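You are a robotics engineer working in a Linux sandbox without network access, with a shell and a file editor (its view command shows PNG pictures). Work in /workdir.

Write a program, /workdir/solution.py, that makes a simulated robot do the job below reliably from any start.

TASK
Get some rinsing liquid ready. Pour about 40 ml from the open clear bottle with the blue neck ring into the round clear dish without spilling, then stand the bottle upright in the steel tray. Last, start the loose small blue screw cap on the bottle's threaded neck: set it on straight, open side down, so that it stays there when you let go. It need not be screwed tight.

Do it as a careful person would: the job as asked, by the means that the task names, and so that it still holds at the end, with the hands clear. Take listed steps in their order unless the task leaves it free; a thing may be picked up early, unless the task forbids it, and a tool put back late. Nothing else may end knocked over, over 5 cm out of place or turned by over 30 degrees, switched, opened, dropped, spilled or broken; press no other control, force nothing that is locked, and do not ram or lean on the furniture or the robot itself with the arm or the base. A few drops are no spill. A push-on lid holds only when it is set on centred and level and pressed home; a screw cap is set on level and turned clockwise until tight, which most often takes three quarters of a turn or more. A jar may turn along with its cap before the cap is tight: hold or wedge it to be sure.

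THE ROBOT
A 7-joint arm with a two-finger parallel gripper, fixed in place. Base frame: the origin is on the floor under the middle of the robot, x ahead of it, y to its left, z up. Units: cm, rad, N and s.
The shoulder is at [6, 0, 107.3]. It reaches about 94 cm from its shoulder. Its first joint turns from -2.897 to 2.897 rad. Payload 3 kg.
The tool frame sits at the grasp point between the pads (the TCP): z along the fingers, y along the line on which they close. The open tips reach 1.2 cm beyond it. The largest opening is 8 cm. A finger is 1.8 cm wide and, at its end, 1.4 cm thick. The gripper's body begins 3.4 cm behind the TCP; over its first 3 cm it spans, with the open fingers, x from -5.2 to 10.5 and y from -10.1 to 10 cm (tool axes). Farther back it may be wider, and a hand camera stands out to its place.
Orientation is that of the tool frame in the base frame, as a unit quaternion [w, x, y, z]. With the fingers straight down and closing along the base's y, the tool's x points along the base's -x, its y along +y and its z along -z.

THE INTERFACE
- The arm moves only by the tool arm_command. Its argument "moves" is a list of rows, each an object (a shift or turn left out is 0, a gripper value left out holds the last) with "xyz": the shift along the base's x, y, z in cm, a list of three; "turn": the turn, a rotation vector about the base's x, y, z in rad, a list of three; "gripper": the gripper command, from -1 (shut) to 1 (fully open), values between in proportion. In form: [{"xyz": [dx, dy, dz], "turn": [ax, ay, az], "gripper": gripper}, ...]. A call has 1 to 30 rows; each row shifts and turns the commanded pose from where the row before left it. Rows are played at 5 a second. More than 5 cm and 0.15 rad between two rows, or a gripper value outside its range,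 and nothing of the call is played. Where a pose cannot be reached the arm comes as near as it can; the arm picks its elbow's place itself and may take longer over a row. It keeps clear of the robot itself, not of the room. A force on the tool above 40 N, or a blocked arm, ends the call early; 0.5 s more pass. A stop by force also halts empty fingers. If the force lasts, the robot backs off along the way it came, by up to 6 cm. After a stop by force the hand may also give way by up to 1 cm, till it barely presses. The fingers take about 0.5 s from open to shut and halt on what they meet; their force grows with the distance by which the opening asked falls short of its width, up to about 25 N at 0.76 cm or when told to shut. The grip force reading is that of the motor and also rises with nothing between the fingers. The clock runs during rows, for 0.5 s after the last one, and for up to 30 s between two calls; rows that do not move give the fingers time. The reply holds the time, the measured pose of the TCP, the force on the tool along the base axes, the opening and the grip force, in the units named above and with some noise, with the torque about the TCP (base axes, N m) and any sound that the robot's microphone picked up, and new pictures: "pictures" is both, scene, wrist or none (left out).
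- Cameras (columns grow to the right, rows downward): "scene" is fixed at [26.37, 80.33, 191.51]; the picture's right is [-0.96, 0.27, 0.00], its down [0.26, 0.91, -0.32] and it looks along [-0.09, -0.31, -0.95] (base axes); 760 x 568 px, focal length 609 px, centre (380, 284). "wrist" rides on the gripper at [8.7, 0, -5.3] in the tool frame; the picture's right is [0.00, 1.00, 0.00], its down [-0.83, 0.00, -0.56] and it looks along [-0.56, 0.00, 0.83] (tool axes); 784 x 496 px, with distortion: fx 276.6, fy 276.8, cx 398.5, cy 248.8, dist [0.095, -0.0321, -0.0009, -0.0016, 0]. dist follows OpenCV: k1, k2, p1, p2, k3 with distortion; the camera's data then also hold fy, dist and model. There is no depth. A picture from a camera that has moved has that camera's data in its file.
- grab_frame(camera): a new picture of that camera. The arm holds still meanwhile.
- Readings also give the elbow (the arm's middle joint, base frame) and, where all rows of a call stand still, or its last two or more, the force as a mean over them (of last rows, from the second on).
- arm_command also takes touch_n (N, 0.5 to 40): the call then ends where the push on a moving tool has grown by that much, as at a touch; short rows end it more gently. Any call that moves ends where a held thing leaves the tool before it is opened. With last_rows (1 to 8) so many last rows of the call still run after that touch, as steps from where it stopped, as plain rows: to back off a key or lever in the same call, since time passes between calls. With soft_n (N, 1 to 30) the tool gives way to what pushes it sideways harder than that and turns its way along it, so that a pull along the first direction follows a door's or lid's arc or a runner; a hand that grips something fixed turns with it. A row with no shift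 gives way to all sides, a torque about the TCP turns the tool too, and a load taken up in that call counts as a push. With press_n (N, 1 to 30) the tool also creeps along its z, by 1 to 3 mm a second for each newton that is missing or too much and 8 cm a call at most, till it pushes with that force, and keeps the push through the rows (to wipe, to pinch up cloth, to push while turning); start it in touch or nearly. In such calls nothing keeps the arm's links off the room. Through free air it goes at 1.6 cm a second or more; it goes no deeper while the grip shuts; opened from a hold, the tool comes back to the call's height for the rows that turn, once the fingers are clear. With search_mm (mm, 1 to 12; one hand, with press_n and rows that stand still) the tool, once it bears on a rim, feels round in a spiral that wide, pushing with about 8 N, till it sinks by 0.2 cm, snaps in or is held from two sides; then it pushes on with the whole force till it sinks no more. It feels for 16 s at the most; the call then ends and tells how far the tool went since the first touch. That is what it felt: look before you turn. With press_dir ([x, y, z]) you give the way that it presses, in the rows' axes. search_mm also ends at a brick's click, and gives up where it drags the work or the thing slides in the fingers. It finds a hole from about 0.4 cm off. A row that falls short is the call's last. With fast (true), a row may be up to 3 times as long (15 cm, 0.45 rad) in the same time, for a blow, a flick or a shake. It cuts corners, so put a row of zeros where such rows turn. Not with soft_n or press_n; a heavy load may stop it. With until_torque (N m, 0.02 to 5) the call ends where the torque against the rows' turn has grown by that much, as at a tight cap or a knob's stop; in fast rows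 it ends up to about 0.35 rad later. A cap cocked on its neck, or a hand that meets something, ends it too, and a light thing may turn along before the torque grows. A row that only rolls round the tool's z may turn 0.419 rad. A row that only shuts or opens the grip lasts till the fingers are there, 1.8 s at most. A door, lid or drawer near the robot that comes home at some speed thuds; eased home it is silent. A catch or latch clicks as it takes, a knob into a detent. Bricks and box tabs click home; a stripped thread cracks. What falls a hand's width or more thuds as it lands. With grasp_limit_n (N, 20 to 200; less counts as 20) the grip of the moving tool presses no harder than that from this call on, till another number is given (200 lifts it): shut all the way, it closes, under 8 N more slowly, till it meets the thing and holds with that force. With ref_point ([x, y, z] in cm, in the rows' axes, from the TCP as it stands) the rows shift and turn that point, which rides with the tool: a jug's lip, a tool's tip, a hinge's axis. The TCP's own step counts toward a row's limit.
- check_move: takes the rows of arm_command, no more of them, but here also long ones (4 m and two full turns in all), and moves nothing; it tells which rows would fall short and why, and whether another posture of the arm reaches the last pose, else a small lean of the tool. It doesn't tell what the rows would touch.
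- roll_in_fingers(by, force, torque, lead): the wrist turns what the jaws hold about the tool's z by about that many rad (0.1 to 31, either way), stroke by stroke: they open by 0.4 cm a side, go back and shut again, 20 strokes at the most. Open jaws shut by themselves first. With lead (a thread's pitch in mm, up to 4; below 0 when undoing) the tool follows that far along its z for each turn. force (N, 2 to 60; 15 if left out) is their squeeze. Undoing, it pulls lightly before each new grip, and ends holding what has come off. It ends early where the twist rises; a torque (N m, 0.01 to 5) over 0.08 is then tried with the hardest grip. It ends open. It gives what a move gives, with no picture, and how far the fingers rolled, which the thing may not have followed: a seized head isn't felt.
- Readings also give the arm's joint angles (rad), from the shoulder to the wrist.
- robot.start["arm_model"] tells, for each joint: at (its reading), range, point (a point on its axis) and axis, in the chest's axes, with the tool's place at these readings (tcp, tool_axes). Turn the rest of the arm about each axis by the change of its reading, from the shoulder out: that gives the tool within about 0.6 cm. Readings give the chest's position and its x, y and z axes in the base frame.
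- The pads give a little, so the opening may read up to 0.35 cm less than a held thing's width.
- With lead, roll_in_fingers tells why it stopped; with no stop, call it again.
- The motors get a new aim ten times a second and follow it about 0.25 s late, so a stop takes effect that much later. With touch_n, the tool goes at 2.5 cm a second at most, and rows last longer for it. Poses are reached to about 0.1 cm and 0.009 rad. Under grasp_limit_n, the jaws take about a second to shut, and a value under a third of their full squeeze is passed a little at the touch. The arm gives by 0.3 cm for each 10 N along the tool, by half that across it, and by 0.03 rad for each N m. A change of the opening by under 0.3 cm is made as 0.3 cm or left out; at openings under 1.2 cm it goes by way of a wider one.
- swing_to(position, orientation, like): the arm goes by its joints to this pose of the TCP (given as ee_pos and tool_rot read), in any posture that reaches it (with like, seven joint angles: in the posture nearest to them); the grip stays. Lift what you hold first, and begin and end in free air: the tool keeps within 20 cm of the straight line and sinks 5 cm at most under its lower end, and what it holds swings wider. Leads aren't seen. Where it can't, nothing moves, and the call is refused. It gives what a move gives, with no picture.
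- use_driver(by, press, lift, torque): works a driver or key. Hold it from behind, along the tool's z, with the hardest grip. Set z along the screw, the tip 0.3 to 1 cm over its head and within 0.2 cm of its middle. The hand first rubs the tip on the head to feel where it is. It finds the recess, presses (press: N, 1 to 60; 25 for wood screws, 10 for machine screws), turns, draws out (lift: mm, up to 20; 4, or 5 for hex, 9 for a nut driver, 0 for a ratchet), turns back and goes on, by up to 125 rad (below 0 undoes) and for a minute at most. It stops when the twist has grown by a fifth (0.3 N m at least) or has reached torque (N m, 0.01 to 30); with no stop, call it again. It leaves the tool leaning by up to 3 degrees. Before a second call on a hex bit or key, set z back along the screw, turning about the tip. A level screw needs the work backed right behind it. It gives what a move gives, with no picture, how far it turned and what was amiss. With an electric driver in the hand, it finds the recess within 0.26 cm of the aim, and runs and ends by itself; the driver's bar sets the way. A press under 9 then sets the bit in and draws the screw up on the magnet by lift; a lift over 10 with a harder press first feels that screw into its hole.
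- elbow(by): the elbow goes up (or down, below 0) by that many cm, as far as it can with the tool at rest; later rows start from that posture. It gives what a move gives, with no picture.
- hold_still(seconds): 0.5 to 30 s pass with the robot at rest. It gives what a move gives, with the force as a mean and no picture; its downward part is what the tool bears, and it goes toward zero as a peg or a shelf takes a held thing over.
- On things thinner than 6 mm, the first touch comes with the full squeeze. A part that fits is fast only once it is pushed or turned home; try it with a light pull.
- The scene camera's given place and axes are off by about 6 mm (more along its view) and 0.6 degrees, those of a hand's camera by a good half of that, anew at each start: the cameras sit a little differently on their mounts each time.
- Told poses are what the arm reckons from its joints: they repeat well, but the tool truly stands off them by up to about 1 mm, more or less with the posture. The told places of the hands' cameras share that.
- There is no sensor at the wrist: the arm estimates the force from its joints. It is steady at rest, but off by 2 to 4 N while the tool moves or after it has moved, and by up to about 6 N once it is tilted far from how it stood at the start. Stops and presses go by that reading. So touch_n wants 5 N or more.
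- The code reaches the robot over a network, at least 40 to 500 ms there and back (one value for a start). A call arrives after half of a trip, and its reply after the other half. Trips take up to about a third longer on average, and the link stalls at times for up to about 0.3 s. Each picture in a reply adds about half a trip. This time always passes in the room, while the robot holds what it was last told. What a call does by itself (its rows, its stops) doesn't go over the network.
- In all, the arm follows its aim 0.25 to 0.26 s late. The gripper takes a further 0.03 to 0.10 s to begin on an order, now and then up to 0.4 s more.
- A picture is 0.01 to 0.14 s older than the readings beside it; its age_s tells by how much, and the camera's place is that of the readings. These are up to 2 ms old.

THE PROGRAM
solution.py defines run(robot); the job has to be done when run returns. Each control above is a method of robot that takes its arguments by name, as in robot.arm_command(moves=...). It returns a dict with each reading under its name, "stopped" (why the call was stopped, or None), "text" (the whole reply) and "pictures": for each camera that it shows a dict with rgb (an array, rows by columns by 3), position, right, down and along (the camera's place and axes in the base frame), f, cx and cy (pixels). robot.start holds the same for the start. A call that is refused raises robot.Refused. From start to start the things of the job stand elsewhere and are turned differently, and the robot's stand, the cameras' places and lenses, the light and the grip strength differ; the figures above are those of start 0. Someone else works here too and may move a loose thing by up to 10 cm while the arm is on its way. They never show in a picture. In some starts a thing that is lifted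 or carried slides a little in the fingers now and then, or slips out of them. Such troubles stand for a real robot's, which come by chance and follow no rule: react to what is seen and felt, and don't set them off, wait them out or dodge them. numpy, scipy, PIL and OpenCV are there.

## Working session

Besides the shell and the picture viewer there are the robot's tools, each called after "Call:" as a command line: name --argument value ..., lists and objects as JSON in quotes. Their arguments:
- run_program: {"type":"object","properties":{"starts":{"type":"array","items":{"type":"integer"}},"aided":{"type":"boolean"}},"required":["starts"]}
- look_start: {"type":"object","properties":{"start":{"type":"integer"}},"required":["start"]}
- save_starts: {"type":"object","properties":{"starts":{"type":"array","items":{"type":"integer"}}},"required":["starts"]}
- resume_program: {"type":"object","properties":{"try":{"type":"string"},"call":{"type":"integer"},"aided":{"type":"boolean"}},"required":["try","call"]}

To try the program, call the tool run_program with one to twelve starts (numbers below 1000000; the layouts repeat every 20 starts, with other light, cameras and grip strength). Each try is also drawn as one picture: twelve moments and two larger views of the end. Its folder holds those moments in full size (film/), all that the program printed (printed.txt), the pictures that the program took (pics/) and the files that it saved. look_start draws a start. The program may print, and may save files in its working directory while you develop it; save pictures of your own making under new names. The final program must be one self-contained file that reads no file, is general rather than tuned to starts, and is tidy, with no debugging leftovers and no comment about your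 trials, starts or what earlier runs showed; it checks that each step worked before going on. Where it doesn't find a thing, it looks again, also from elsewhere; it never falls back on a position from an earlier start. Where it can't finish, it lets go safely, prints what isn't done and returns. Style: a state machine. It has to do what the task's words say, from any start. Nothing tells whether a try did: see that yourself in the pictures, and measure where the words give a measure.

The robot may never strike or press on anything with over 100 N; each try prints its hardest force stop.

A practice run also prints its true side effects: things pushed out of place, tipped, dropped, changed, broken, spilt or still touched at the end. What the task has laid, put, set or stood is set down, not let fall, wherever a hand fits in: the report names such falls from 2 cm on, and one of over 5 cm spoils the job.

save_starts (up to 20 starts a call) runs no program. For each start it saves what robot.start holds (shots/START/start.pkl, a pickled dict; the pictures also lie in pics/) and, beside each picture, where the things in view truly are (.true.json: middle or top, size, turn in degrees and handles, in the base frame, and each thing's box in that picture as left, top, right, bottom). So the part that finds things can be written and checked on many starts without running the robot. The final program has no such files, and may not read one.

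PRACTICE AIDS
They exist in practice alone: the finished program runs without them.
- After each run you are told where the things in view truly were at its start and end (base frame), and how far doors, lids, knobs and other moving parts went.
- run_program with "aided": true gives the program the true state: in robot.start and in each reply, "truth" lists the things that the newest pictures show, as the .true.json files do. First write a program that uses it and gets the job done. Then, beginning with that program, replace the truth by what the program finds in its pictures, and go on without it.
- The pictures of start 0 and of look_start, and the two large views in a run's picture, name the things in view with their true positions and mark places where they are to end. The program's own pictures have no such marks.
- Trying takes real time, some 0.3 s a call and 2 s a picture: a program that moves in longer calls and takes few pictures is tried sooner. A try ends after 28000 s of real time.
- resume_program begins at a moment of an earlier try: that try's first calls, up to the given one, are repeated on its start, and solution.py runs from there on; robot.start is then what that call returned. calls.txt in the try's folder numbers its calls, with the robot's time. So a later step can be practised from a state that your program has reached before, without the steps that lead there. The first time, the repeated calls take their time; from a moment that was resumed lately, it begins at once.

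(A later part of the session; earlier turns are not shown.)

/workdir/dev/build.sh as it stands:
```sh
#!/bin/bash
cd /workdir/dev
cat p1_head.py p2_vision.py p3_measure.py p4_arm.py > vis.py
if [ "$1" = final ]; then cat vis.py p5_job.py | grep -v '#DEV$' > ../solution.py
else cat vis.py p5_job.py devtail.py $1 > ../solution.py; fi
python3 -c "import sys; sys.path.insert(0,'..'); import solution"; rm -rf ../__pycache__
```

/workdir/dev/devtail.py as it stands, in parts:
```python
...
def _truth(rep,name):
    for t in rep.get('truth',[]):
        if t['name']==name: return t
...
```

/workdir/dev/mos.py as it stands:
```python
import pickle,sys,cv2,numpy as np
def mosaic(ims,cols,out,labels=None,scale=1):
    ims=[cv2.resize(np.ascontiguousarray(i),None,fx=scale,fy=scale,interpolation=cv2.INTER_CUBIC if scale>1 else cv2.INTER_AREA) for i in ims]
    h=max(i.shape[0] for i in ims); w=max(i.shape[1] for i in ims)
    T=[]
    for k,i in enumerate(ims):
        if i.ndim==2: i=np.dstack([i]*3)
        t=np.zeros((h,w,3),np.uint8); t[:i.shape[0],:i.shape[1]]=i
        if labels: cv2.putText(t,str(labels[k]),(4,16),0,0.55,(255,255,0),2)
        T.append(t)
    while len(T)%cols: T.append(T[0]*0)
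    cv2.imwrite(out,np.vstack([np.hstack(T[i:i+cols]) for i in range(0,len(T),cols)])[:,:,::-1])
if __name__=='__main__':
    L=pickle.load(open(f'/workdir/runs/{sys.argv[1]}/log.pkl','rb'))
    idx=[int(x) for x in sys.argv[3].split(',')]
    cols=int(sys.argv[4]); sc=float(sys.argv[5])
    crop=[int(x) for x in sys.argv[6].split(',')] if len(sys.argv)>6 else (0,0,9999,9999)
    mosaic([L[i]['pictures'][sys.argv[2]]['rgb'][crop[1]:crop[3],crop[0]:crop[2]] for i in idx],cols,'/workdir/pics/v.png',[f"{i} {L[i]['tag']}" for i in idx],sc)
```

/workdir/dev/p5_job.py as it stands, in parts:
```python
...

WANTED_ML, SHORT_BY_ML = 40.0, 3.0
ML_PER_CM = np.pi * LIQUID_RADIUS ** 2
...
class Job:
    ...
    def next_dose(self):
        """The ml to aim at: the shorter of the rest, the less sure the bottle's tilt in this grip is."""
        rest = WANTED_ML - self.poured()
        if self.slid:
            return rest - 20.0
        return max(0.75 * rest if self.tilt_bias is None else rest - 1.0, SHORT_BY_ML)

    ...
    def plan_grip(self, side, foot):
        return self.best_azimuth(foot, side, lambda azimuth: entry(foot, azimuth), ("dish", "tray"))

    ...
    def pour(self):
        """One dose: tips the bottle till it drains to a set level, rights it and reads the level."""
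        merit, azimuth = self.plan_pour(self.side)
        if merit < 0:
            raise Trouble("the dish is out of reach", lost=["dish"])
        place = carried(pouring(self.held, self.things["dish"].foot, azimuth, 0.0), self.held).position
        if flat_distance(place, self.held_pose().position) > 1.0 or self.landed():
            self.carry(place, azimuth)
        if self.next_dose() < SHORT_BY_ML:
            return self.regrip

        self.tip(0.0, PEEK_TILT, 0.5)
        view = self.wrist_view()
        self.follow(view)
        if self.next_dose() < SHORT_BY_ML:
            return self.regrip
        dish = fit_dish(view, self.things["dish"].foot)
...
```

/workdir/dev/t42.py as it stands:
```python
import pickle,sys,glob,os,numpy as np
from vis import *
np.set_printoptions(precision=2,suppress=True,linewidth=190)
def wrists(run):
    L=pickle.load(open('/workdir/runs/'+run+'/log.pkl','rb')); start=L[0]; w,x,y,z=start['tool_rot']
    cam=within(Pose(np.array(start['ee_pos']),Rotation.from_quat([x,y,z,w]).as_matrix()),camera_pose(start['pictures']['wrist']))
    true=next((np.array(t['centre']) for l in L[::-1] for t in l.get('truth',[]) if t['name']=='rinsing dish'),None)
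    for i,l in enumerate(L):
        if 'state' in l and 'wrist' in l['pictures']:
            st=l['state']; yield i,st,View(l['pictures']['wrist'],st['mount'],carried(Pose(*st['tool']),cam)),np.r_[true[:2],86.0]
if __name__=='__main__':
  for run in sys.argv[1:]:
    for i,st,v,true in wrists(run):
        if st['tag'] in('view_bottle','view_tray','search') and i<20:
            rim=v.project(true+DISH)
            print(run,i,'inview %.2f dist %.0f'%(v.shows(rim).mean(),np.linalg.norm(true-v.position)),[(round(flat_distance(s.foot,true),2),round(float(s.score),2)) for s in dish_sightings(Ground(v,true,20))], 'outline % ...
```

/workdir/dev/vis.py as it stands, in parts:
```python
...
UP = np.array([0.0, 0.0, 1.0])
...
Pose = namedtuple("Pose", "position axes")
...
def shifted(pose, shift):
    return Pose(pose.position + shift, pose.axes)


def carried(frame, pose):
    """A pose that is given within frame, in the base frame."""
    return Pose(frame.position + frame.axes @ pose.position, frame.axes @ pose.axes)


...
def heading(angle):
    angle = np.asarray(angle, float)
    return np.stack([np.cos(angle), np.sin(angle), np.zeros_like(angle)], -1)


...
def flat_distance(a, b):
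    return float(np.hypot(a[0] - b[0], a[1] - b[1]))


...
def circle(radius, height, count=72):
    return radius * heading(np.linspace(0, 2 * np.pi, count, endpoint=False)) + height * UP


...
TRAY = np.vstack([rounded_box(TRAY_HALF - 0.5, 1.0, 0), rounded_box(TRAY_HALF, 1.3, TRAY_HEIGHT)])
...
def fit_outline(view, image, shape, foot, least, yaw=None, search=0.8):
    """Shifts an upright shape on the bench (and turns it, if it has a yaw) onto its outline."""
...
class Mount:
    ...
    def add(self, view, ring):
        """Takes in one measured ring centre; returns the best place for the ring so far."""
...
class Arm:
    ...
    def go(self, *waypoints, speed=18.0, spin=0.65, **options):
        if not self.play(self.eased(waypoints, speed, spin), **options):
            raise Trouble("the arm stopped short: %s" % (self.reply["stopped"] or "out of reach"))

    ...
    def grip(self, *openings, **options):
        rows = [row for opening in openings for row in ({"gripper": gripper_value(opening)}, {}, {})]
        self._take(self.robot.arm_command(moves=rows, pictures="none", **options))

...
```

Call:
run_program --starts '[42,43,44,45,46,47,48,49,50,51,52,53]'

```text
start 42: the program ran to its end; ended at 152 s after 108 calls; force stops 0; side effects: none; picture: runs/029_start42/film.png
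truly, at the start (base frame, cm): alcohol bottle middle [21.5, 57.6, 93.4], turned -85.0 degrees; rinsing dish middle [35.3, 57.3, 88.0], turned 81.0 degrees; steel parts tray top [14.6, 69.9, 86.3], turned 15.0 degrees; lid middle [7.0, 60.0, 86.8], turned 0.0 degrees; steel parts tray middle [14.6, 69.9, 87.1], turned 17.0 degrees
truly, at the end (base frame, cm): alcohol bottle middle [14.5, 69.9, 93.8], turned -99.0 degrees; rinsing dish middle [35.3, 57.3, 88.0], turned 81.0 degrees; lid middle [14.5, 69.9, 101.0], turned -58.0 degrees; steel parts tray middle [14.6, 69.9, 87.1], turned 17.0 degrees; wire splice middle [18.0, 80.5, 86.3], turned -5.0 degrees; green circuit board middle [5.0, 81.0, 86.7], turned 5.0 degrees; precision screwdriver middle [33.5, 87.1, 86.8], turned -104.0 degrees; blue circuit board middle [5.0, 92.0, 86.7], turned 12.0 degrees; red circuit board middle [16.0, 95.0, 86.7], turned -8.0 degrees; marker pen middle [-10.5, 78.5, 86.9], turned 4.0 degrees; aluminium work block middle [-10.0, 86.0, 87.0], turned 20.0 degrees; insulating tape middle [28.0, 97.0, 86.9], turned 0.0 degrees; cell charger button middle [7.8, 102.5, 88.2], slid to -0.0 (shut 0.0, open 0.2); precision screwdriver middle [-6.7, 93.5, 86.8], turned -66.0 degrees
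truly, parts that move: cell tester button slides from 0 (shut) to 2 (open) mm: -0 at the start, -0 to -0 on the way, -0 at the end; hot air gun switch turns from -12 (shut) to 12 (open) degrees: -12 at the start, -12 to -12 on the way, -12 at the end; cell charger button slides from 0 (shut) to 2 (open) mm: -0 at the start, -0 to -0 on the way, -0 at the end
DOSE tilt 84.83 from 7.30 got 5.76 bias -0.31
DOSE tilt 85.96 from 5.76 got 5.24 bias -0.34
STANDING poured 42.5
try [0. 0.] [-0.027 -0.022 -0.513] [0.2, -0.5, 0.8]
cap on neck [-0.041  0.09  -0.063]
done: start the cap on the neck

start 43: the program ran to its end; ended at 202 s after 126 calls; force stops 0; side effects: none; picture: runs/029_start43/film.png
truly, at the start (base frame, cm): alcohol bottle middle [65.5, 18.9, 93.4], turned 174.0 degrees; rinsing dish middle [74.7, 8.7, 88.0], turned -78.0 degrees; steel parts tray top [32.2, 42.9, 86.3], turned -34.0 degrees; lid middle [47.4, 30.4, 86.8], turned -45.0 degrees
truly, at the end (base frame, cm): alcohol bottle middle [32.1, 43.1, 93.8], turned -165.0 degrees; rinsing dish middle [74.7, 8.7, 88.0], turned -78.0 degrees; steel parts tray top [32.2, 42.9, 86.3], turned -34.0 degrees; lid middle [32.1, 43.1, 101.0], turned -105.0 degrees; steel parts tray middle [32.2, 42.9, 87.1], turned -32.0 degrees; marker pen middle [48.1, 55.9, 86.9], turned -41.0 degrees; aluminium work block middle [53.7, 60.8, 87.0], turned -25.0 degrees; green circuit board middle [60.8, 46.7, 86.7], turned -40.0 degrees
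truly, parts that move: carton lid turns from 0 (shut) to 120 (open) degrees: -0 at the start, -0 to -0 on the way, -0 at the end; cell tester button slides from 0 (shut) to 2 (open) mm: -0 at the start, -0 to -0 on the way, -0 at the end; cell charger button slides from 0 (shut) to 2 (open) mm: -0 at the start, -0 to -0 on the way, -0 at the end
DOSE tilt 85.18 from 7.28 got 5.76 bias 0.05
DOSE tilt 85.69 from 5.76 got 5.56 bias 0.10
DOSE tilt 86.10 from 5.56 got 5.26 bias -0.16
STANDING poured 43.7
try [0. 0.] [-0.027 -0.009 -0.465] [0.9, 1.6, 0.7]
cap on neck [ 0.022  0.133 -0.044]
done: start the cap on the neck

start 44: the program ran to its end; ended at 184 s after 129 calls; force stops 0; side effects: none; picture: runs/029_start44/film.png
truly, at the start (base frame, cm): alcohol bottle middle [16.0, 70.5, 93.4], turned 170.0 degrees; rinsing dish middle [37.3, 69.0, 88.0], turned 149.0 degrees; steel parts tray top [1.8, 68.6, 86.3], turned 3.0 degrees; lid middle [7.0, 60.0, 86.8], turned 0.0 degrees
truly, at the end (base frame, cm): alcohol bottle middle [0.2, 68.4, 93.8], turned 140.0 degrees; rinsing dish middle [37.3, 69.0, 88.0], turned 149.0 degrees; lid middle [0.2, 68.4, 101.0], turned -61.0 degrees; steel parts tray middle [1.8, 68.6, 87.1], turned 5.0 degrees; green circuit board middle [5.0, 81.0, 86.7], turned 5.0 degrees; marker pen middle [-10.5, 78.5, 86.9], turned 4.0 degrees; aluminium work block middle [-10.0, 86.0, 87.0], turned 20.0 degrees; wire splice middle [18.0, 80.5, 86.3], turned -5.0 degrees; blue circuit board middle [5.0, 92.0, 86.7], turned 12.0 degrees; precision screwdriver middle [-6.7, 93.5, 86.8], turned -66.0 degrees; red circuit board middle [16.0, 95.0, 86.7], turned -8.0 degrees; cell charger button middle [7.8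, 102.5, 88.2], slid to -0.0 (shut 0.0, open 0.2)
truly, parts that move: cell tester button slides from 0 (shut) to 2 (open) mm: -0 at the start, -0 to -0 on the way, -0 at the end; cell charger button slides from 0 (shut) to 2 (open) mm: -0 at the start, -0 to -0 on the way, -0 at the end
DOSE tilt 84.60 from 7.34 got 5.96 bias -0.09
DOSE tilt 85.53 from 5.96 got 5.60 bias 0.04
DOSE tilt 85.87 from 5.60 got 5.20 bias -0.53
STANDING poured 45.0
try [0. 0.] [-0.041  0.012 -0.473] [-1.3, -0.7, 3.0]
cap on neck [-0.035 -0.043 -0.016]
done: start the cap on the neck

start 45: the program ran to its end; ended at 150 s after 121 calls; force stops 0; side effects: none; picture: runs/029_start45/film.png
truly, at the start (base frame, cm): alcohol bottle middle [24.2, 73.8, 93.4], turned 51.0 degrees; rinsing dish middle [52.5, 67.3, 88.0], turned 122.0 degrees; steel parts tray top [1.3, 65.0, 86.3], turned -66.0 degrees; lid middle [12.0, 60.0, 86.8], turned 0.0 degrees
truly, at the end (base frame, cm): alcohol bottle middle [1.2, 65.0, 93.8], turned 58.0 degrees; rinsing dish middle [52.5, 67.3, 88.0], turned 122.0 degrees; lid middle [1.2, 65.0, 101.0], turned -57.0 degrees; steel parts tray middle [1.3, 65.0, 87.1], turned -64.0 degrees; marker pen middle [-5.5, 78.5, 86.9], turned 4.0 degrees; green circuit board middle [10.0, 81.0, 86.7], turned 5.0 degrees; aluminium work block middle [-5.0, 86.0, 87.0], turned 20.0 degrees; wire splice middle [23.0, 80.5, 86.3], turned -5.0 degrees; precision screwdriver middle [-1.7, 93.5, 86.8], turned -66.0 degrees; blue circuit board middle [10.0, 92.0, 86.7], turned 12.0 degrees
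truly, parts that move: cell tester button slides from 0 (shut) to 2 (open) mm: -0 at the start, -0 to -0 on the way, -0 at the end; cell charger button slides from 0 (shut) to 2 (open) mm: -0 at the start, -0 to -0 on the way, -0 at the end; hot air gun switch turns from -12 (shut) to 12 (open) degrees: -12 at the start, -12 to -12 on the way, -12 at the end; alcohol spray bottle trigger turns from 0 (shut) to 20 (open) degrees: -0 at the start, -0 to -0 on the way, -0 at the end
DOSE tilt 84.73 from 7.38 got 6.06 bias 0.27
DOSE tilt 85.78 from 6.06 got 5.56 bias 0.19
STANDING poured 38.2
try [0. 0.] [-0.012 -0.02  -0.486] [-0.7, 0.7, 1.1]
cap on neck [-0.127  0.028 -0.041]
done: start the cap on the neck

start 46: the program ran to its end; ended at 166 s after 115 calls; force stops 0; side effects: none; picture: runs/029_start46/film.png
truly, at the start (base frame, cm): alcohol bottle middle [57.9, 26.3, 93.4], turned -42.0 degrees; rinsing dish middle [83.6, 14.1, 88.0], turned -137.0 degrees; steel parts tray top [39.4, 52.5, 86.3], turned 133.0 degrees; lid middle [47.4, 37.5, 86.8], turned -45.0 degrees
truly, at the end (base frame, cm): alcohol bottle middle [39.3, 52.3, 93.8], turned -28.0 degrees; rinsing dish middle [83.6, 14.1, 88.0], turned -137.0 degrees; lid middle [39.3, 52.3, 101.0], turned -97.0 degrees; steel parts tray middle [39.4, 52.5, 87.1], turned 134.0 degrees; marker pen middle [48.1, 63.0, 86.9], turned -41.0 degrees; aluminium work block middle [53.7, 67.9, 87.0], turned -25.0 degrees; green circuit board middle [60.8, 53.8, 86.7], turned -40.0 degrees; precision screwdriver middle [61.4, 70.9, 86.8], turned -111.0 degrees; blue circuit board middle [68.6, 61.5, 86.7], turned -33.0 degrees; solder wire dispenser middle [47.3, 82.0,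 86.7], turned 45.0 degrees; wire splice middle [69.7, 44.2, 86.3], turned -50.0 degrees
truly, parts that move: cell tester button slides from 0 (shut) to 2 (open) mm: -0 at the start, -0 to -0 on the way, -0 at the end; alcohol spray bottle trigger turns from 0 (shut) to 20 (open) degrees: -0 at the start, -0 to -0 on the way, -0 at the end; cell charger button slides from 0 (shut) to 2 (open) mm: -0 at the start, -0 to -0 on the way, -0 at the end; carton lid turns from 0 (shut) to 120 (open) degrees: -0 at the start, -0 to -0 on the way, -0 at the end
DOSE tilt 84.89 from 7.26 got 5.84 bias -0.07
DOSE tilt 86.12 from 5.84 got 5.20 bias -0.27
STANDING poured 40.4
try [0. 0.] [ 0.037  0.026 -0.464] [1.2, -1.7, 2.1]
cap on neck [-0.094  0.063 -0.062]
done: start the cap on the neck

start 47: the program ran to its end; ended at 189 s after 109 calls; force stops 0; side effects: none; picture: runs/029_start47/film.png
truly, at the start (base frame, cm): alcohol bottle middle [25.2, 53.6, 93.4], turned -16.0 degrees; rinsing dish middle [30.8, 70.3, 88.0], turned -22.0 degrees; steel parts tray top [12.1, 70.8, 86.3], turned -9.0 degrees; lid middle [12.0, 60.0, 86.8], turned 0.0 degrees
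truly, at the end (base frame, cm): alcohol bottle middle [10.8, 70.8, 93.8], turned -38.0 degrees; rinsing dish middle [30.8, 70.3, 88.0], turned -21.0 degrees; steel parts tray top [12.1, 70.8, 86.3], turned -9.0 degrees; lid middle [10.8, 70.8, 101.0], turned -50.0 degrees; steel parts tray middle [12.1, 70.8, 87.1], turned -7.0 degrees; green circuit board middle [10.0, 81.0, 86.7], turned 5.0 degrees; wire splice middle [23.0, 80.5, 86.3], turned -5.0 degrees; marker pen middle [-5.5, 78.5, 86.9], turned 4.0 degrees; aluminium work block middle [-5.0, 86.0, 87.0], turned 20.0 degrees; blue circuit board middle [10.0, 92.0, 86.7], turned 12.0 degrees; precision screwdriver middle [-1.7, 93.5, 86.8], turned -66.0 degrees; red circuit board middle [21.0, 95.0, 86.7], turned -8.0 degrees; cell charger button middle [12.8, 102.5, 88.2], slid to -0.0 (shut 0.0, open 0.2); precision screwdriver middle [38.5, 87.1, 86.8], turned -104.0 degrees
truly, parts that move: cell tester button slides from 0 (shut) to 2 (open) mm: -0 at the start, -0 to -0 on the way, -0 at the end; cell charger button slides from 0 (shut) to 2 (open) mm: -0 at the start, -0 to -0 on the way, -0 at the end
DOSE tilt 84.67 from 7.30 got 6.06 bias 0.21
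DOSE tilt 85.92 from 6.06 got 5.36 bias -0.11
STANDING poured 40.8
try [0. 0.] [-0.038  0.062 -0.071] [-0.7, -1.3, 6.8]
try [0.1 0. ] [ 0.007 -0.025 -0.551] [-0.7, -0.6, 0.7]
cap on neck [-0.007  0.127  0.034]
done: start the cap on the neck

start 48: the program ran to its end; ended at 176 s after 111 calls; force stops 0; side effects: none; picture: runs/029_start48/film.png
truly, at the start (base frame, cm): alcohol bottle middle [27.9, 57.2, 93.4], turned -96.0 degrees; rinsing dish middle [51.7, 50.9, 88.0], turned -178.0 degrees; steel parts tray top [8.8, 58.2, 86.3], turned -94.0 degrees; lid middle [17.0, 55.0, 86.8], turned 0.0 degrees; steel parts tray middle [8.8, 58.2, 87.1], turned -92.0 degrees
truly, at the end (base frame, cm): alcohol bottle middle [8.6, 59.7, 93.8], turned -85.0 degrees; rinsing dish middle [51.7, 50.9, 88.0], turned -178.0 degrees; lid middle [8.6, 59.7, 101.0], turned -59.0 degrees; steel parts tray middle [8.8, 58.2, 87.1], turned -92.0 degrees; marker pen middle [-0.5, 73.5, 86.9], turned 4.0 degrees; green circuit board middle [15.0, 76.0, 86.7], turned 5.0 degrees; aluminium work block middle [0.0, 81.0, 87.0], turned 20.0 degrees; wire splice middle [28.0, 75.5, 86.3], turned -5.0 degrees; blue circuit board middle [15.0, 87.0, 86.7], turned 12.0 degrees; precision screwdriver middle [3.3, 88.5, 86.8], turned -66.0 degrees
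truly, parts that move: cell charger button slides from 0 (shut) to 2 (open) mm: -0 at the start, -0 to -0 on the way, -0 at the end; cell tester button slides from 0 (shut) to 2 (open) mm: -0 at the start, -0 to -0 on the way, -0 at the end
DOSE tilt 85.16 from 7.32 got 5.72 bias -0.06
DOSE tilt 85.76 from 5.72 got 5.36 bias -0.27
STANDING poured 38.7
try [0. 0.] [ 0.005  0.068 -0.48 ] [2.6, -0.5, 0.3]
cap on neck [-0.118  0.099 -0.061]
done: start the cap on the neck

start 49: the program ran to its end; ended at 215 s after 133 calls; force stops 0; side effects: none; picture: runs/029_start49/film.png
truly, at the start (base frame, cm): alcohol bottle middle [78.6, 15.2, 93.4], turned -151.0 degrees; rinsing dish middle [64.3, 24.9, 88.0], turned 145.0 degrees; steel parts tray top [41.0, 54.3, 86.3], turned 30.0 degrees; lid middle [47.4, 37.5, 86.8], turned -45.0 degrees; steel parts tray middle [41.0, 54.3, 87.1], turned 32.0 degrees
truly, at the end (base frame, cm): alcohol bottle middle [41.2, 54.0, 93.8], turned -117.0 degrees; rinsing dish middle [64.3, 24.9, 88.0], turned 145.0 degrees; lid middle [41.2, 54.0, 101.0], turned -97.0 degrees; steel parts tray middle [41.0, 54.3, 87.1], turned 31.0 degrees; marker pen middle [48.1, 63.0, 86.9], turned -41.0 degrees; aluminium work block middle [53.7, 67.9, 87.0], turned -25.0 degrees; green circuit board middle [60.8, 53.8, 86.7], turned -40.0 degrees; precision screwdriver middle [61.4, 70.9, 86.8], turned -111.0 degrees; time knob middle [49.6, 89.4, 131.3], turned to 0.0 degrees (shut 0.0, open 270.0); blue circuit board middle [68.6, 61.5, 86.7], turned -33.0 degrees; solder wire dispenser middle [47.3, 82.0, 86.7], turned 45.0 degrees; wire splice middle [69.7, 44.2, 86.3], turned -50.0 degrees; scale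 knob middle [45.9, 93.4, 131.3], turned to 0.0 degrees (shut 0.0, open 270.0)
truly, parts that move: time knob turns from 0 (shut) to 270 (open) degrees: 0 at the start, 0 to 0 on the way, 0 at the end; scale knob turns from 0 (shut) to 270 (open) degrees: 0 at the start, 0 to 0 on the way, 0 at the end; cell tester button slides from 0 (shut) to 2 (open) mm: -0 at the start, -0 to -0 on the way, -0 at the end; cell charger button slides from 0 (shut) to 2 (open) mm: -0 at the start, -0 to -0 on the way, -0 at the end
DOSE tilt 84.39 from 7.36 got 5.96 bias -0.29
DOSE tilt 85.14 from 5.96 got 5.70 bias -0.13
DOSE tilt 85.54 from 5.70 got 5.40 bias -0.40
STANDING poured 42.0
the cap has slid by 0.37 cm
try [0. 0.] [-0.171  0.225 -0.678] [0.4, -1.0, 1.0]
cap on neck [ 0.042 -0.115 -0.052]
done: start the cap on the neck

start 50: the program ran to its end; ended at 195 s after 141 calls; force stops 0; side effects: none; picture: runs/029_start50/film.png
truly, at the start (base frame, cm): alcohol bottle middle [29.3, 48.3, 93.4], turned -49.0 degrees; rinsing dish middle [54.2, 61.2, 88.0], turned -45.0 degrees; steel parts tray top [4.0, 61.5, 86.3], turned -20.0 degrees; lid middle [17.0, 55.0, 86.8], turned 0.0 degrees
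truly, at the end (base frame, cm): alcohol bottle middle [4.0, 61.2, 93.8], turned -14.0 degrees; rinsing dish middle [54.2, 61.2, 88.0], turned -45.0 degrees; lid middle [4.0, 61.2, 101.0], turned -52.0 degrees; steel parts tray middle [4.0, 61.5, 87.1], turned -19.0 degrees; marker pen middle [-0.5, 73.5, 86.9], turned 4.0 degrees; green circuit board middle [15.0, 76.0, 86.7], turned 5.0 degrees; aluminium work block middle [0.0, 81.0, 87.0], turned 20.0 degrees; precision screwdriver middle [3.3, 88.5, 86.8], turned -66.0 degrees; wire splice middle [28.0, 75.5, 86.3], turned -5.0 degrees; blue circuit board middle [15.0, 87.0, 86.7], turned 12.0 degrees; solder wire dispenser middle [-14.5, 86.4, 86.7], turned 90.0 degrees
truly, parts that move: cell tester button slides from 0 (shut) to 2 (open) mm: -0 at the start, -0 to -0 on the way, -0 at the end; cell charger button slides from 0 (shut) to 2 (open) mm: -0 at the start, -0 to -0 on the way, -0 at the end
DOSE tilt 84.88 from 7.30 got 5.82 bias -0.12
the bottle has slid by 0.15 cm
STANDING poured 39.9
STANDING poured 38.7
try [0. 0.] [ 0.026  0.025 -0.45 ] [0.8, -0.3, 0.4]
cap on neck [-0.057  0.014 -0.099]
done: start the cap on the neck

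start 51: the program ran to its end; ended at 191 s after 111 calls; force stops 0; side effects: none; picture: runs/029_start51/film.png
truly, at the start (base frame, cm): alcohol bottle middle [41.9, 58.7, 93.4], turned -101.0 degrees; rinsing dish middle [25.3, 61.0, 88.0], turned 20.0 degrees; steel parts tray top [0.5, 69.2, 86.3], turned -88.0 degrees; lid middle [12.0, 65.0, 86.8], turned 0.0 degrees
truly, at the end (base frame, cm): alcohol bottle middle [0.4, 69.2, 93.8], turned -56.0 degrees; rinsing dish middle [25.3, 61.0, 88.0], turned 20.0 degrees; lid middle [0.4, 69.2, 101.0], turned -59.0 degrees; steel parts tray middle [0.5, 69.2, 87.1], turned -86.0 degrees; marker pen middle [-5.5, 83.5, 86.9], turned 4.0 degrees; green circuit board middle [10.0, 86.0, 86.7], turned 5.0 degrees; aluminium work block middle [-5.0, 91.0, 87.0], turned 20.0 degrees; wire splice middle [23.0, 85.5, 86.3], turned -5.0 degrees; precision screwdriver middle [-1.7, 98.5, 86.8], turned -66.0 degrees; blue circuit board middle [10.0, 97.0, 86.7], turned 12.0 degrees
truly, parts that move: cell tester button slides from 0 (shut) to 2 (open) mm: -0 at the start, -0 to -0 on the way, -0 at the end; cell charger button slides from 0 (shut) to 2 (open) mm: -0 at the start, -0 to -0 on the way, -0 at the end
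DOSE tilt 84.96 from 7.34 got 5.88 bias 0.10
DOSE tilt 85.69 from 5.88 got 5.38 bias -0.30
STANDING poured 43.3
the cap has slid by 0.48 cm
try [0. 0.] [-0.001  0.011 -0.505] [1.3, 0.7, 2.8]
cap on neck [-0.057  0.117 -0.004]
done: start the cap on the neck

start 52: the program ran to its end; ended at 155 s after 118 calls; force stops 0; side effects: none; picture: runs/029_start52/film.png
truly, at the start (base frame, cm): alcohol bottle middle [26.6, 71.1, 93.4], turned -6.0 degrees; rinsing dish middle [60.7, 64.5, 88.0], turned -99.0 degrees; steel parts tray top [1.3, 67.6, 86.3], turned -28.0 degrees; lid middle [12.0, 60.0, 86.8], turned 0.0 degrees
truly, at the end (base frame, cm): alcohol bottle middle [1.3, 67.6, 93.8], turned 12.0 degrees; rinsing dish middle [60.7, 64.5, 88.0], turned -99.0 degrees; lid middle [1.3, 67.6, 101.0], turned -57.0 degrees; steel parts tray middle [1.3, 67.6, 87.1], turned -26.0 degrees; marker pen middle [-5.5, 78.5, 86.9], turned 4.0 degrees; green circuit board middle [10.0, 81.0, 86.7], turned 5.0 degrees; aluminium work block middle [-5.0, 86.0, 87.0], turned 20.0 degrees; precision screwdriver middle [-1.7, 93.5, 86.8], turned -66.0 degrees; wire splice middle [23.0, 80.5, 86.3], turned -5.0 degrees; blue circuit board middle [10.0, 92.0, 86.7], turned 12.0 degrees; solder wire dispenser middle [-19.5, 91.4, 86.7], turned 90.0 degrees; red circuit board middle [21.0, 95.0, 86.7], turned -8.0 degrees
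truly, parts that move: cell tester button slides from 0 (shut) to 2 (open) mm: -0 at the start, -0 to -0 on the way, -0 at the end; cell charger button slides from 0 (shut) to 2 (open) mm: -0 at the start, -0 to -0 on the way, -0 at the end; hot air gun switch turns from -12 (shut) to 12 (open) degrees: -12 at the start, -12 to -12 on the way, -12 at the end; alcohol spray bottle trigger turns from 0 (shut) to 20 (open) degrees: -0 at the start, -0 to -0 on the way, -0 at the end
DOSE tilt 84.69 from 7.36 got 6.18 bias 0.50
DOSE tilt 85.95 from 6.18 got 5.56 bias 0.37
STANDING poured 39.9
try [0. 0.] [-0.019 -0.02  -0.503] [-1.0, 0.1, -1.0]
cap on neck [-0.023  0.101 -0.093]
done: start the cap on the neck

start 53: the program ran to its end; ended at 182 s after 110 calls; force stops 0; side effects: none; picture: runs/029_start53/film.png
truly, at the start (base frame, cm): alcohol bottle middle [22.5, 60.0, 93.4], turned 178.0 degrees; rinsing dish middle [52.2, 62.0, 88.0], turned -134.0 degrees; steel parts tray top [9.3, 66.8, 86.3], turned -4.0 degrees; lid middle [7.0, 55.0, 86.8], turned 0.0 degrees
truly, at the end (base frame, cm): alcohol bottle middle [9.2, 66.9, 93.8], turned -176.0 degrees; rinsing dish middle [52.2, 62.0, 88.0], turned -134.0 degrees; lid middle [9.2, 66.9, 101.0], turned -54.0 degrees; steel parts tray middle [9.3, 66.8, 87.1], turned -2.0 degrees; green circuit board middle [5.0, 76.0, 86.7], turned 5.0 degrees; wire splice middle [18.0, 75.5, 86.3], turned -5.0 degrees; marker pen middle [-10.5, 73.5, 86.9], turned 4.0 degrees; blue circuit board middle [5.0, 87.0, 86.7], turned 12.0 degrees; aluminium work block middle [-10.0, 81.0, 87.0], turned 20.0 degrees; red circuit board middle [16.0, 90.0, 86.7], turned -8.0 degrees; precision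 screwdriver middle [33.5, 82.1, 86.8], turned -104.0 degrees; precision screwdriver middle [-6.7, 88.5, 86.8], turned -66.0 degrees; cell charger button middle [7.8, 97.5, 88.2], slid to -0.0 (shut 0.0, open 0.2); insulating tape middle [28.0, 92.0, 86.9], turned 0.0 degrees
truly, parts that move: cell charger button slides from 0 (shut) to 2 (open) mm: -0 at the start, -0 to -0 on the way, -0 at the end; cell tester button slides from 0 (shut) to 2 (open) mm: -0 at the start, -0 to -0 on the way, -0 at the end; hot air gun switch turns from -12 (shut) to 12 (open) degrees: -12 at the start, -12 to -12 on the way, -12 at the end; alcohol spray bottle trigger turns from 0 (shut) to 20 (open) degrees: -0 at the start, -0 to -0 on the way, -0 at the end
DOSE tilt 84.83 from 7.34 got 5.98 bias 0.19
DOSE tilt 85.87 from 5.98 got 5.52 bias 0.20
STANDING poured 37.0
try [0. 0.] [-0.019  0.006 -0.491] [0.4, 0.2, 0.8]
cap on neck [-0.134  0.016 -0.046]
done: start the cap on the neck
```

```bash
cd /workdir/dev; cat > t49.py <<'E'
from t42 import *
from mos import mosaic
T=[]
for r in sorted(glob.glob('/workdir/runs/02[89]*')):
    run=r.split('/')[-1]
    L=pickle.load(open(r+'/log.pkl','rb'))
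    W=[(i,st,v) for i,st,v,_ in wrists(run) if st['tag']=='stand_bottle' and st['carrying']]
    out=[]
    for i,st,v in W[-3:]:
        k=st['things']['tray']; img=np.minimum(v.grey,1.0)
        s=fit_outline(v,img,TRAY,k[0],0.06,k[1],search=1.0)
        wrong=max(fit_outline(v,img,TRAY,k[0]+d,0.06,k[1],search=1.0).score for d in np.vstack([circle(3.5,0,6),circle(7,0,8)]))
        b=carried(Pose(*st['tool']),Pose(*st['held'])).position
        out.append('d%.0f h%.1f: %.2f (%.2f) wrong %.2f'%(flat_distance(b,k[0]),b[2]-86,s.score,flat_distance(s.foot,k[0]),wrong))
    print(run,' | '.join(out))
    T.append(cv2.resize(np.asarray(L[i]['pictures']['wrist']['rgb']),None,fx=0.5,fy=0.5,interpolation=cv2.INTER_AREA))
mosaic(T[:12],4,'/workdir/pics/v.png')
E
python3 t49.py
```

```text
028_start23 d18 h2.9: 0.00 (0.00) wrong 0.00 | d9 h2.8: 0.00 (0.00) wrong 0.00 | d0 h2.8: 0.00 (0.00) wrong 0.00
028_start26 d19 h2.8: 0.00 (0.00) wrong 0.00 | d9 h2.8: 0.00 (0.00) wrong 0.00 | d0 h2.9: 0.00 (0.00) wrong 0.00
028_start27 d2 h2.9: 0.00 (0.00) wrong 0.25
028_start28 d16 h2.7: 0.00 (0.00) wrong 0.00 | d8 h2.7: 0.00 (0.00) wrong 0.00 | d2 h2.7: 0.00 (0.00) wrong 0.00
028_start33 d16 h2.7: 0.00 (0.00) wrong 0.00 | d8 h2.9: 0.00 (0.00) wrong 0.00 | d0 h2.8: 0.00 (0.00) wrong 0.17
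028_start34 d10 h2.3: 0.00 (0.00) wrong 0.00 | d10 h3.0: 0.00 (0.00) wrong 0.00 | d0 h3.0: 0.00 (0.00) wrong 0.00
028_start36 d19 h2.9: 0.00 (0.00) wrong 0.00 | d9 h2.9: 0.00 (0.00) wrong 0.00 | d0 h2.9: 0.00 (0.00) wrong 0.00
028_start37 d9 h2.2: 0.00 (0.00) wrong 0.00 | d9 h3.0: 0.00 (0.00) wrong 0.00 | d2 h3.0: 0.00 (0.00) wrong 0.00
028_start38 d17 h2.7: 0.00 (0.00) wrong 0.00 | d9 h2.8: 0.00 (0.00) wrong 0.00 | d2 h2.8: 0.00 (0.00) wrong 0.00
028_start39 d18 h2.8: 0.00 (0.00) wrong 0.00 | d9 h2.8: 0.00 (0.00) wrong 0.00 | d0 h2.8: 0.00 (0.00) wrong 0.21
028_start40 d17 h2.8: 0.00 (0.00) wrong 0.00 | d9 h2.8: 0.00 (0.00) wrong 0.00 | d0 h2.8: 0.00 (0.00) wrong 0.00
028_start41 d17 h2.8: 0.00 (0.00) wrong 0.00 | d9 h2.9: 0.00 (0.00) wrong 0.00 | d2 h2.9: 0.00 (0.00) wrong 0.00Traceback (most recent call last):
  File "/workdir/dev/t49.py", line 7, in <module>
    W=[(i,st,v) for i,st,v,_ in wrists(run) if st['tag']=='stand_bottle' and st['carrying']]
                                ~~~~~~^^^^^
  File "/workdir/dev/t42.py", line 10, in wrists
    st=l['state']; yield i,st,View(l['pictures']['wrist'],st['mount'],carried(Pose(*st['tool']),cam)),np.r_[true[:2],86.0]
                                                                                                            ~~~~^^^^
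TypeError: 'NoneType' object is not subscriptable
```

View /workdir/pics/v.png

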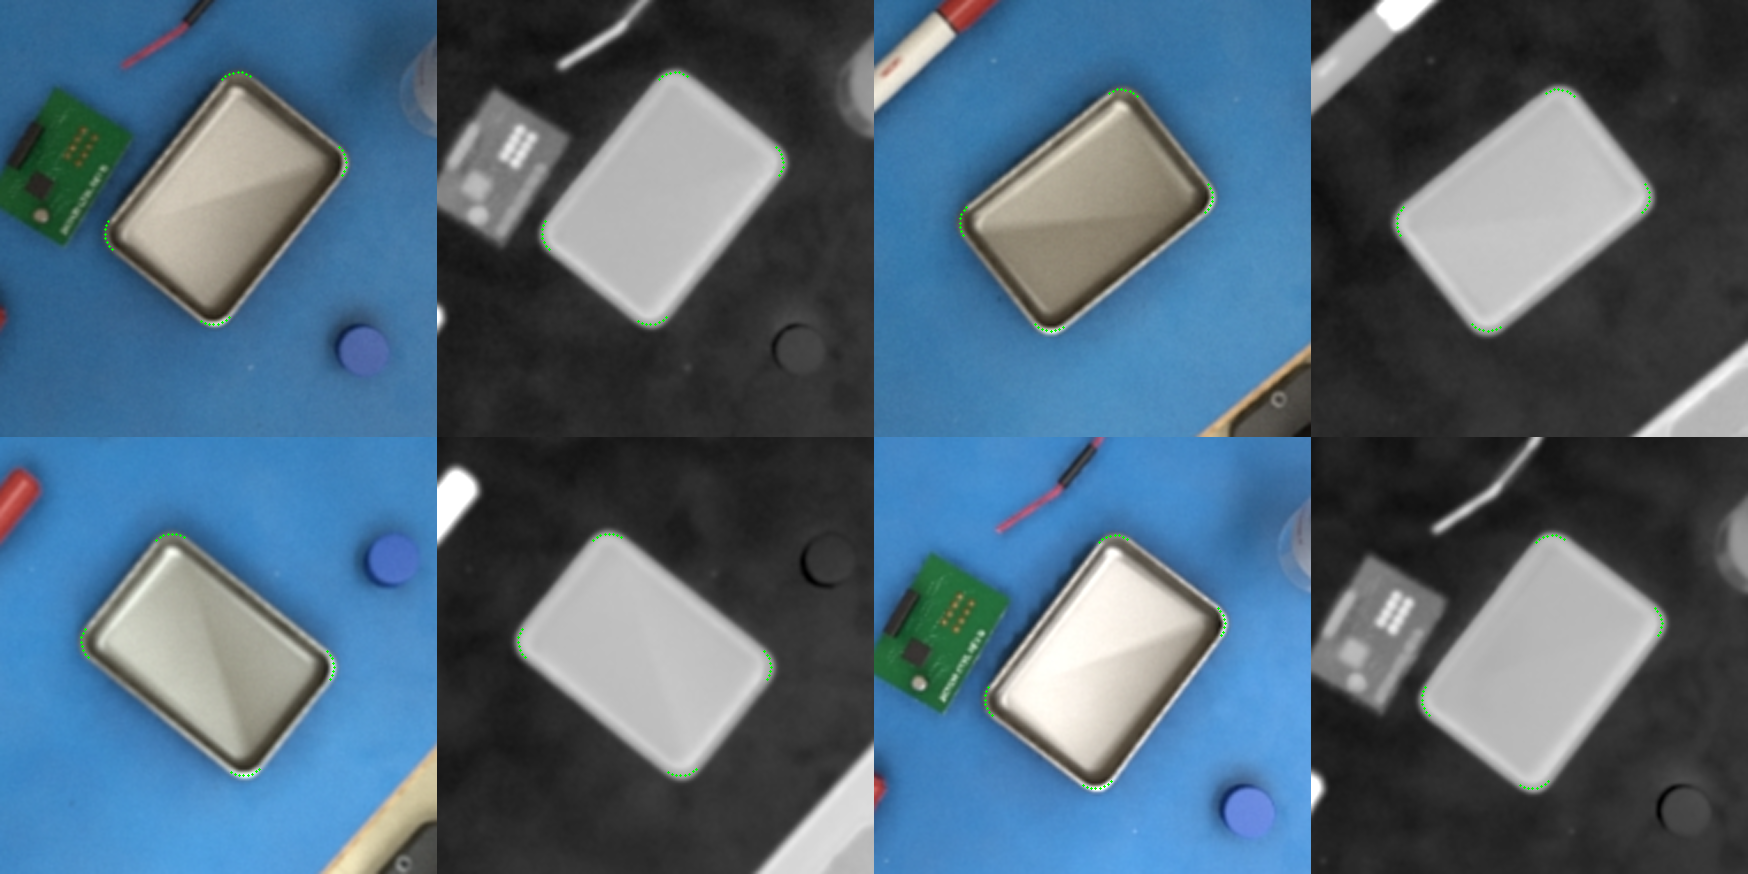

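```bash
cd /workdir/dev; python3 - <<'E'
s=open('p5_job.py').read()
s=s.replace("WANTED_ML, SHORT_BY_ML = 40.0, 3.0","WANTED_ML, SHORT_BY_ML, LEAST_DOSE = 40.0, 4.0, 3.0")
s=s.replace("return max(0.75 * rest if self.tilt_bias is None else rest - 1.0, SHORT_BY_ML)","return max(0.75 * rest if self.tilt_bias is None else rest - 1.0, LEAST_DOSE)")
s=s.replace("self.next_dose() < SHORT_BY_ML","self.next_dose() < LEAST_DOSE")
open('p5_job.py','w').write(s)
E
cat > hack.py <<'E'

def _nudge(job,name,d):
    t=job.things[name]; job.things[name]=t._replace(foot=t.foot+np.r_[d,0.0]); print('** HACK',name,d)
def _scenario(job):
    c=np.array(_truth(job.robot.start,'alcohol bottle')['centre'][:2]) if _truth(job.robot.start,'alcohol bottle') else np.zeros(2)
    K={(21.5,57.6):'AC',(65.5,18.9):'B',(24.2,73.8):'D',(57.9,26.3):'EF',(25.2,53.6):'X',(27.9,57.2):'X',(26.6,71.1):'X',(22.5,60.0):'X',(29.3,48.3):'d',(41.9,58.7):'c',(16.0,70.5):'b',(78.6,15.2):'X'}
    return min(K.items(),key=lambda kv:np.linalg.norm(c-kv[0]))[1]
def _wrap(name,before):
    f=getattr(Job,name)
    def g(self):
        done=self.__dict__.setdefault('_hacked',set())
        if name not in done:
            done.add(name); before(self,_scenario(self))
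        return f(self)
    g.__name__=name; setattr(Job,name,g)
_wrap('view_tray',lambda j,s:'A' in s and _nudge(j,'bottle',[7,5]))
_wrap('judge_amount',lambda j,s:'C' in s and _nudge(j,'dish',[6,5]))
def _b(j,s):
    if 'B' in s: _nudge(j,'bottle',[4,-4])
    if 'b' in s:
        a=j.plan_grip(j.side,j.things['bottle'].foot)[1]; _nudge(j,'bottle',8*heading(a)[:2])
_wrap('grasp_bottle',_b)
_wrap('pour',lambda j,s:'c' in s and _nudge(j,'dish',[5,-4]))
def _d(j,s):
    if 'D' in s: _nudge(j,'tray',[6,-6])
    if 'd' in s: _nudge(j,'tray',[0,4])
_wrap('stand_bottle',_d)
_wrap('view_cap',lambda j,s:'E' in s and _nudge(j,'cap',[6,-5]))
def _f(j,s):
    if 'F' in s: _nudge(j,'bottle',[1.5,1.0])
    if 'X' in s:
        j.arm.go(shifted(j.arm.aim,14*UP)); j.arm.grip(3.3); print('** HACK drop'); j.arm.grip(0.0)
_wrap('bring_cap',_f)
E
./build.sh hack.py
```

```text
(no output)
```

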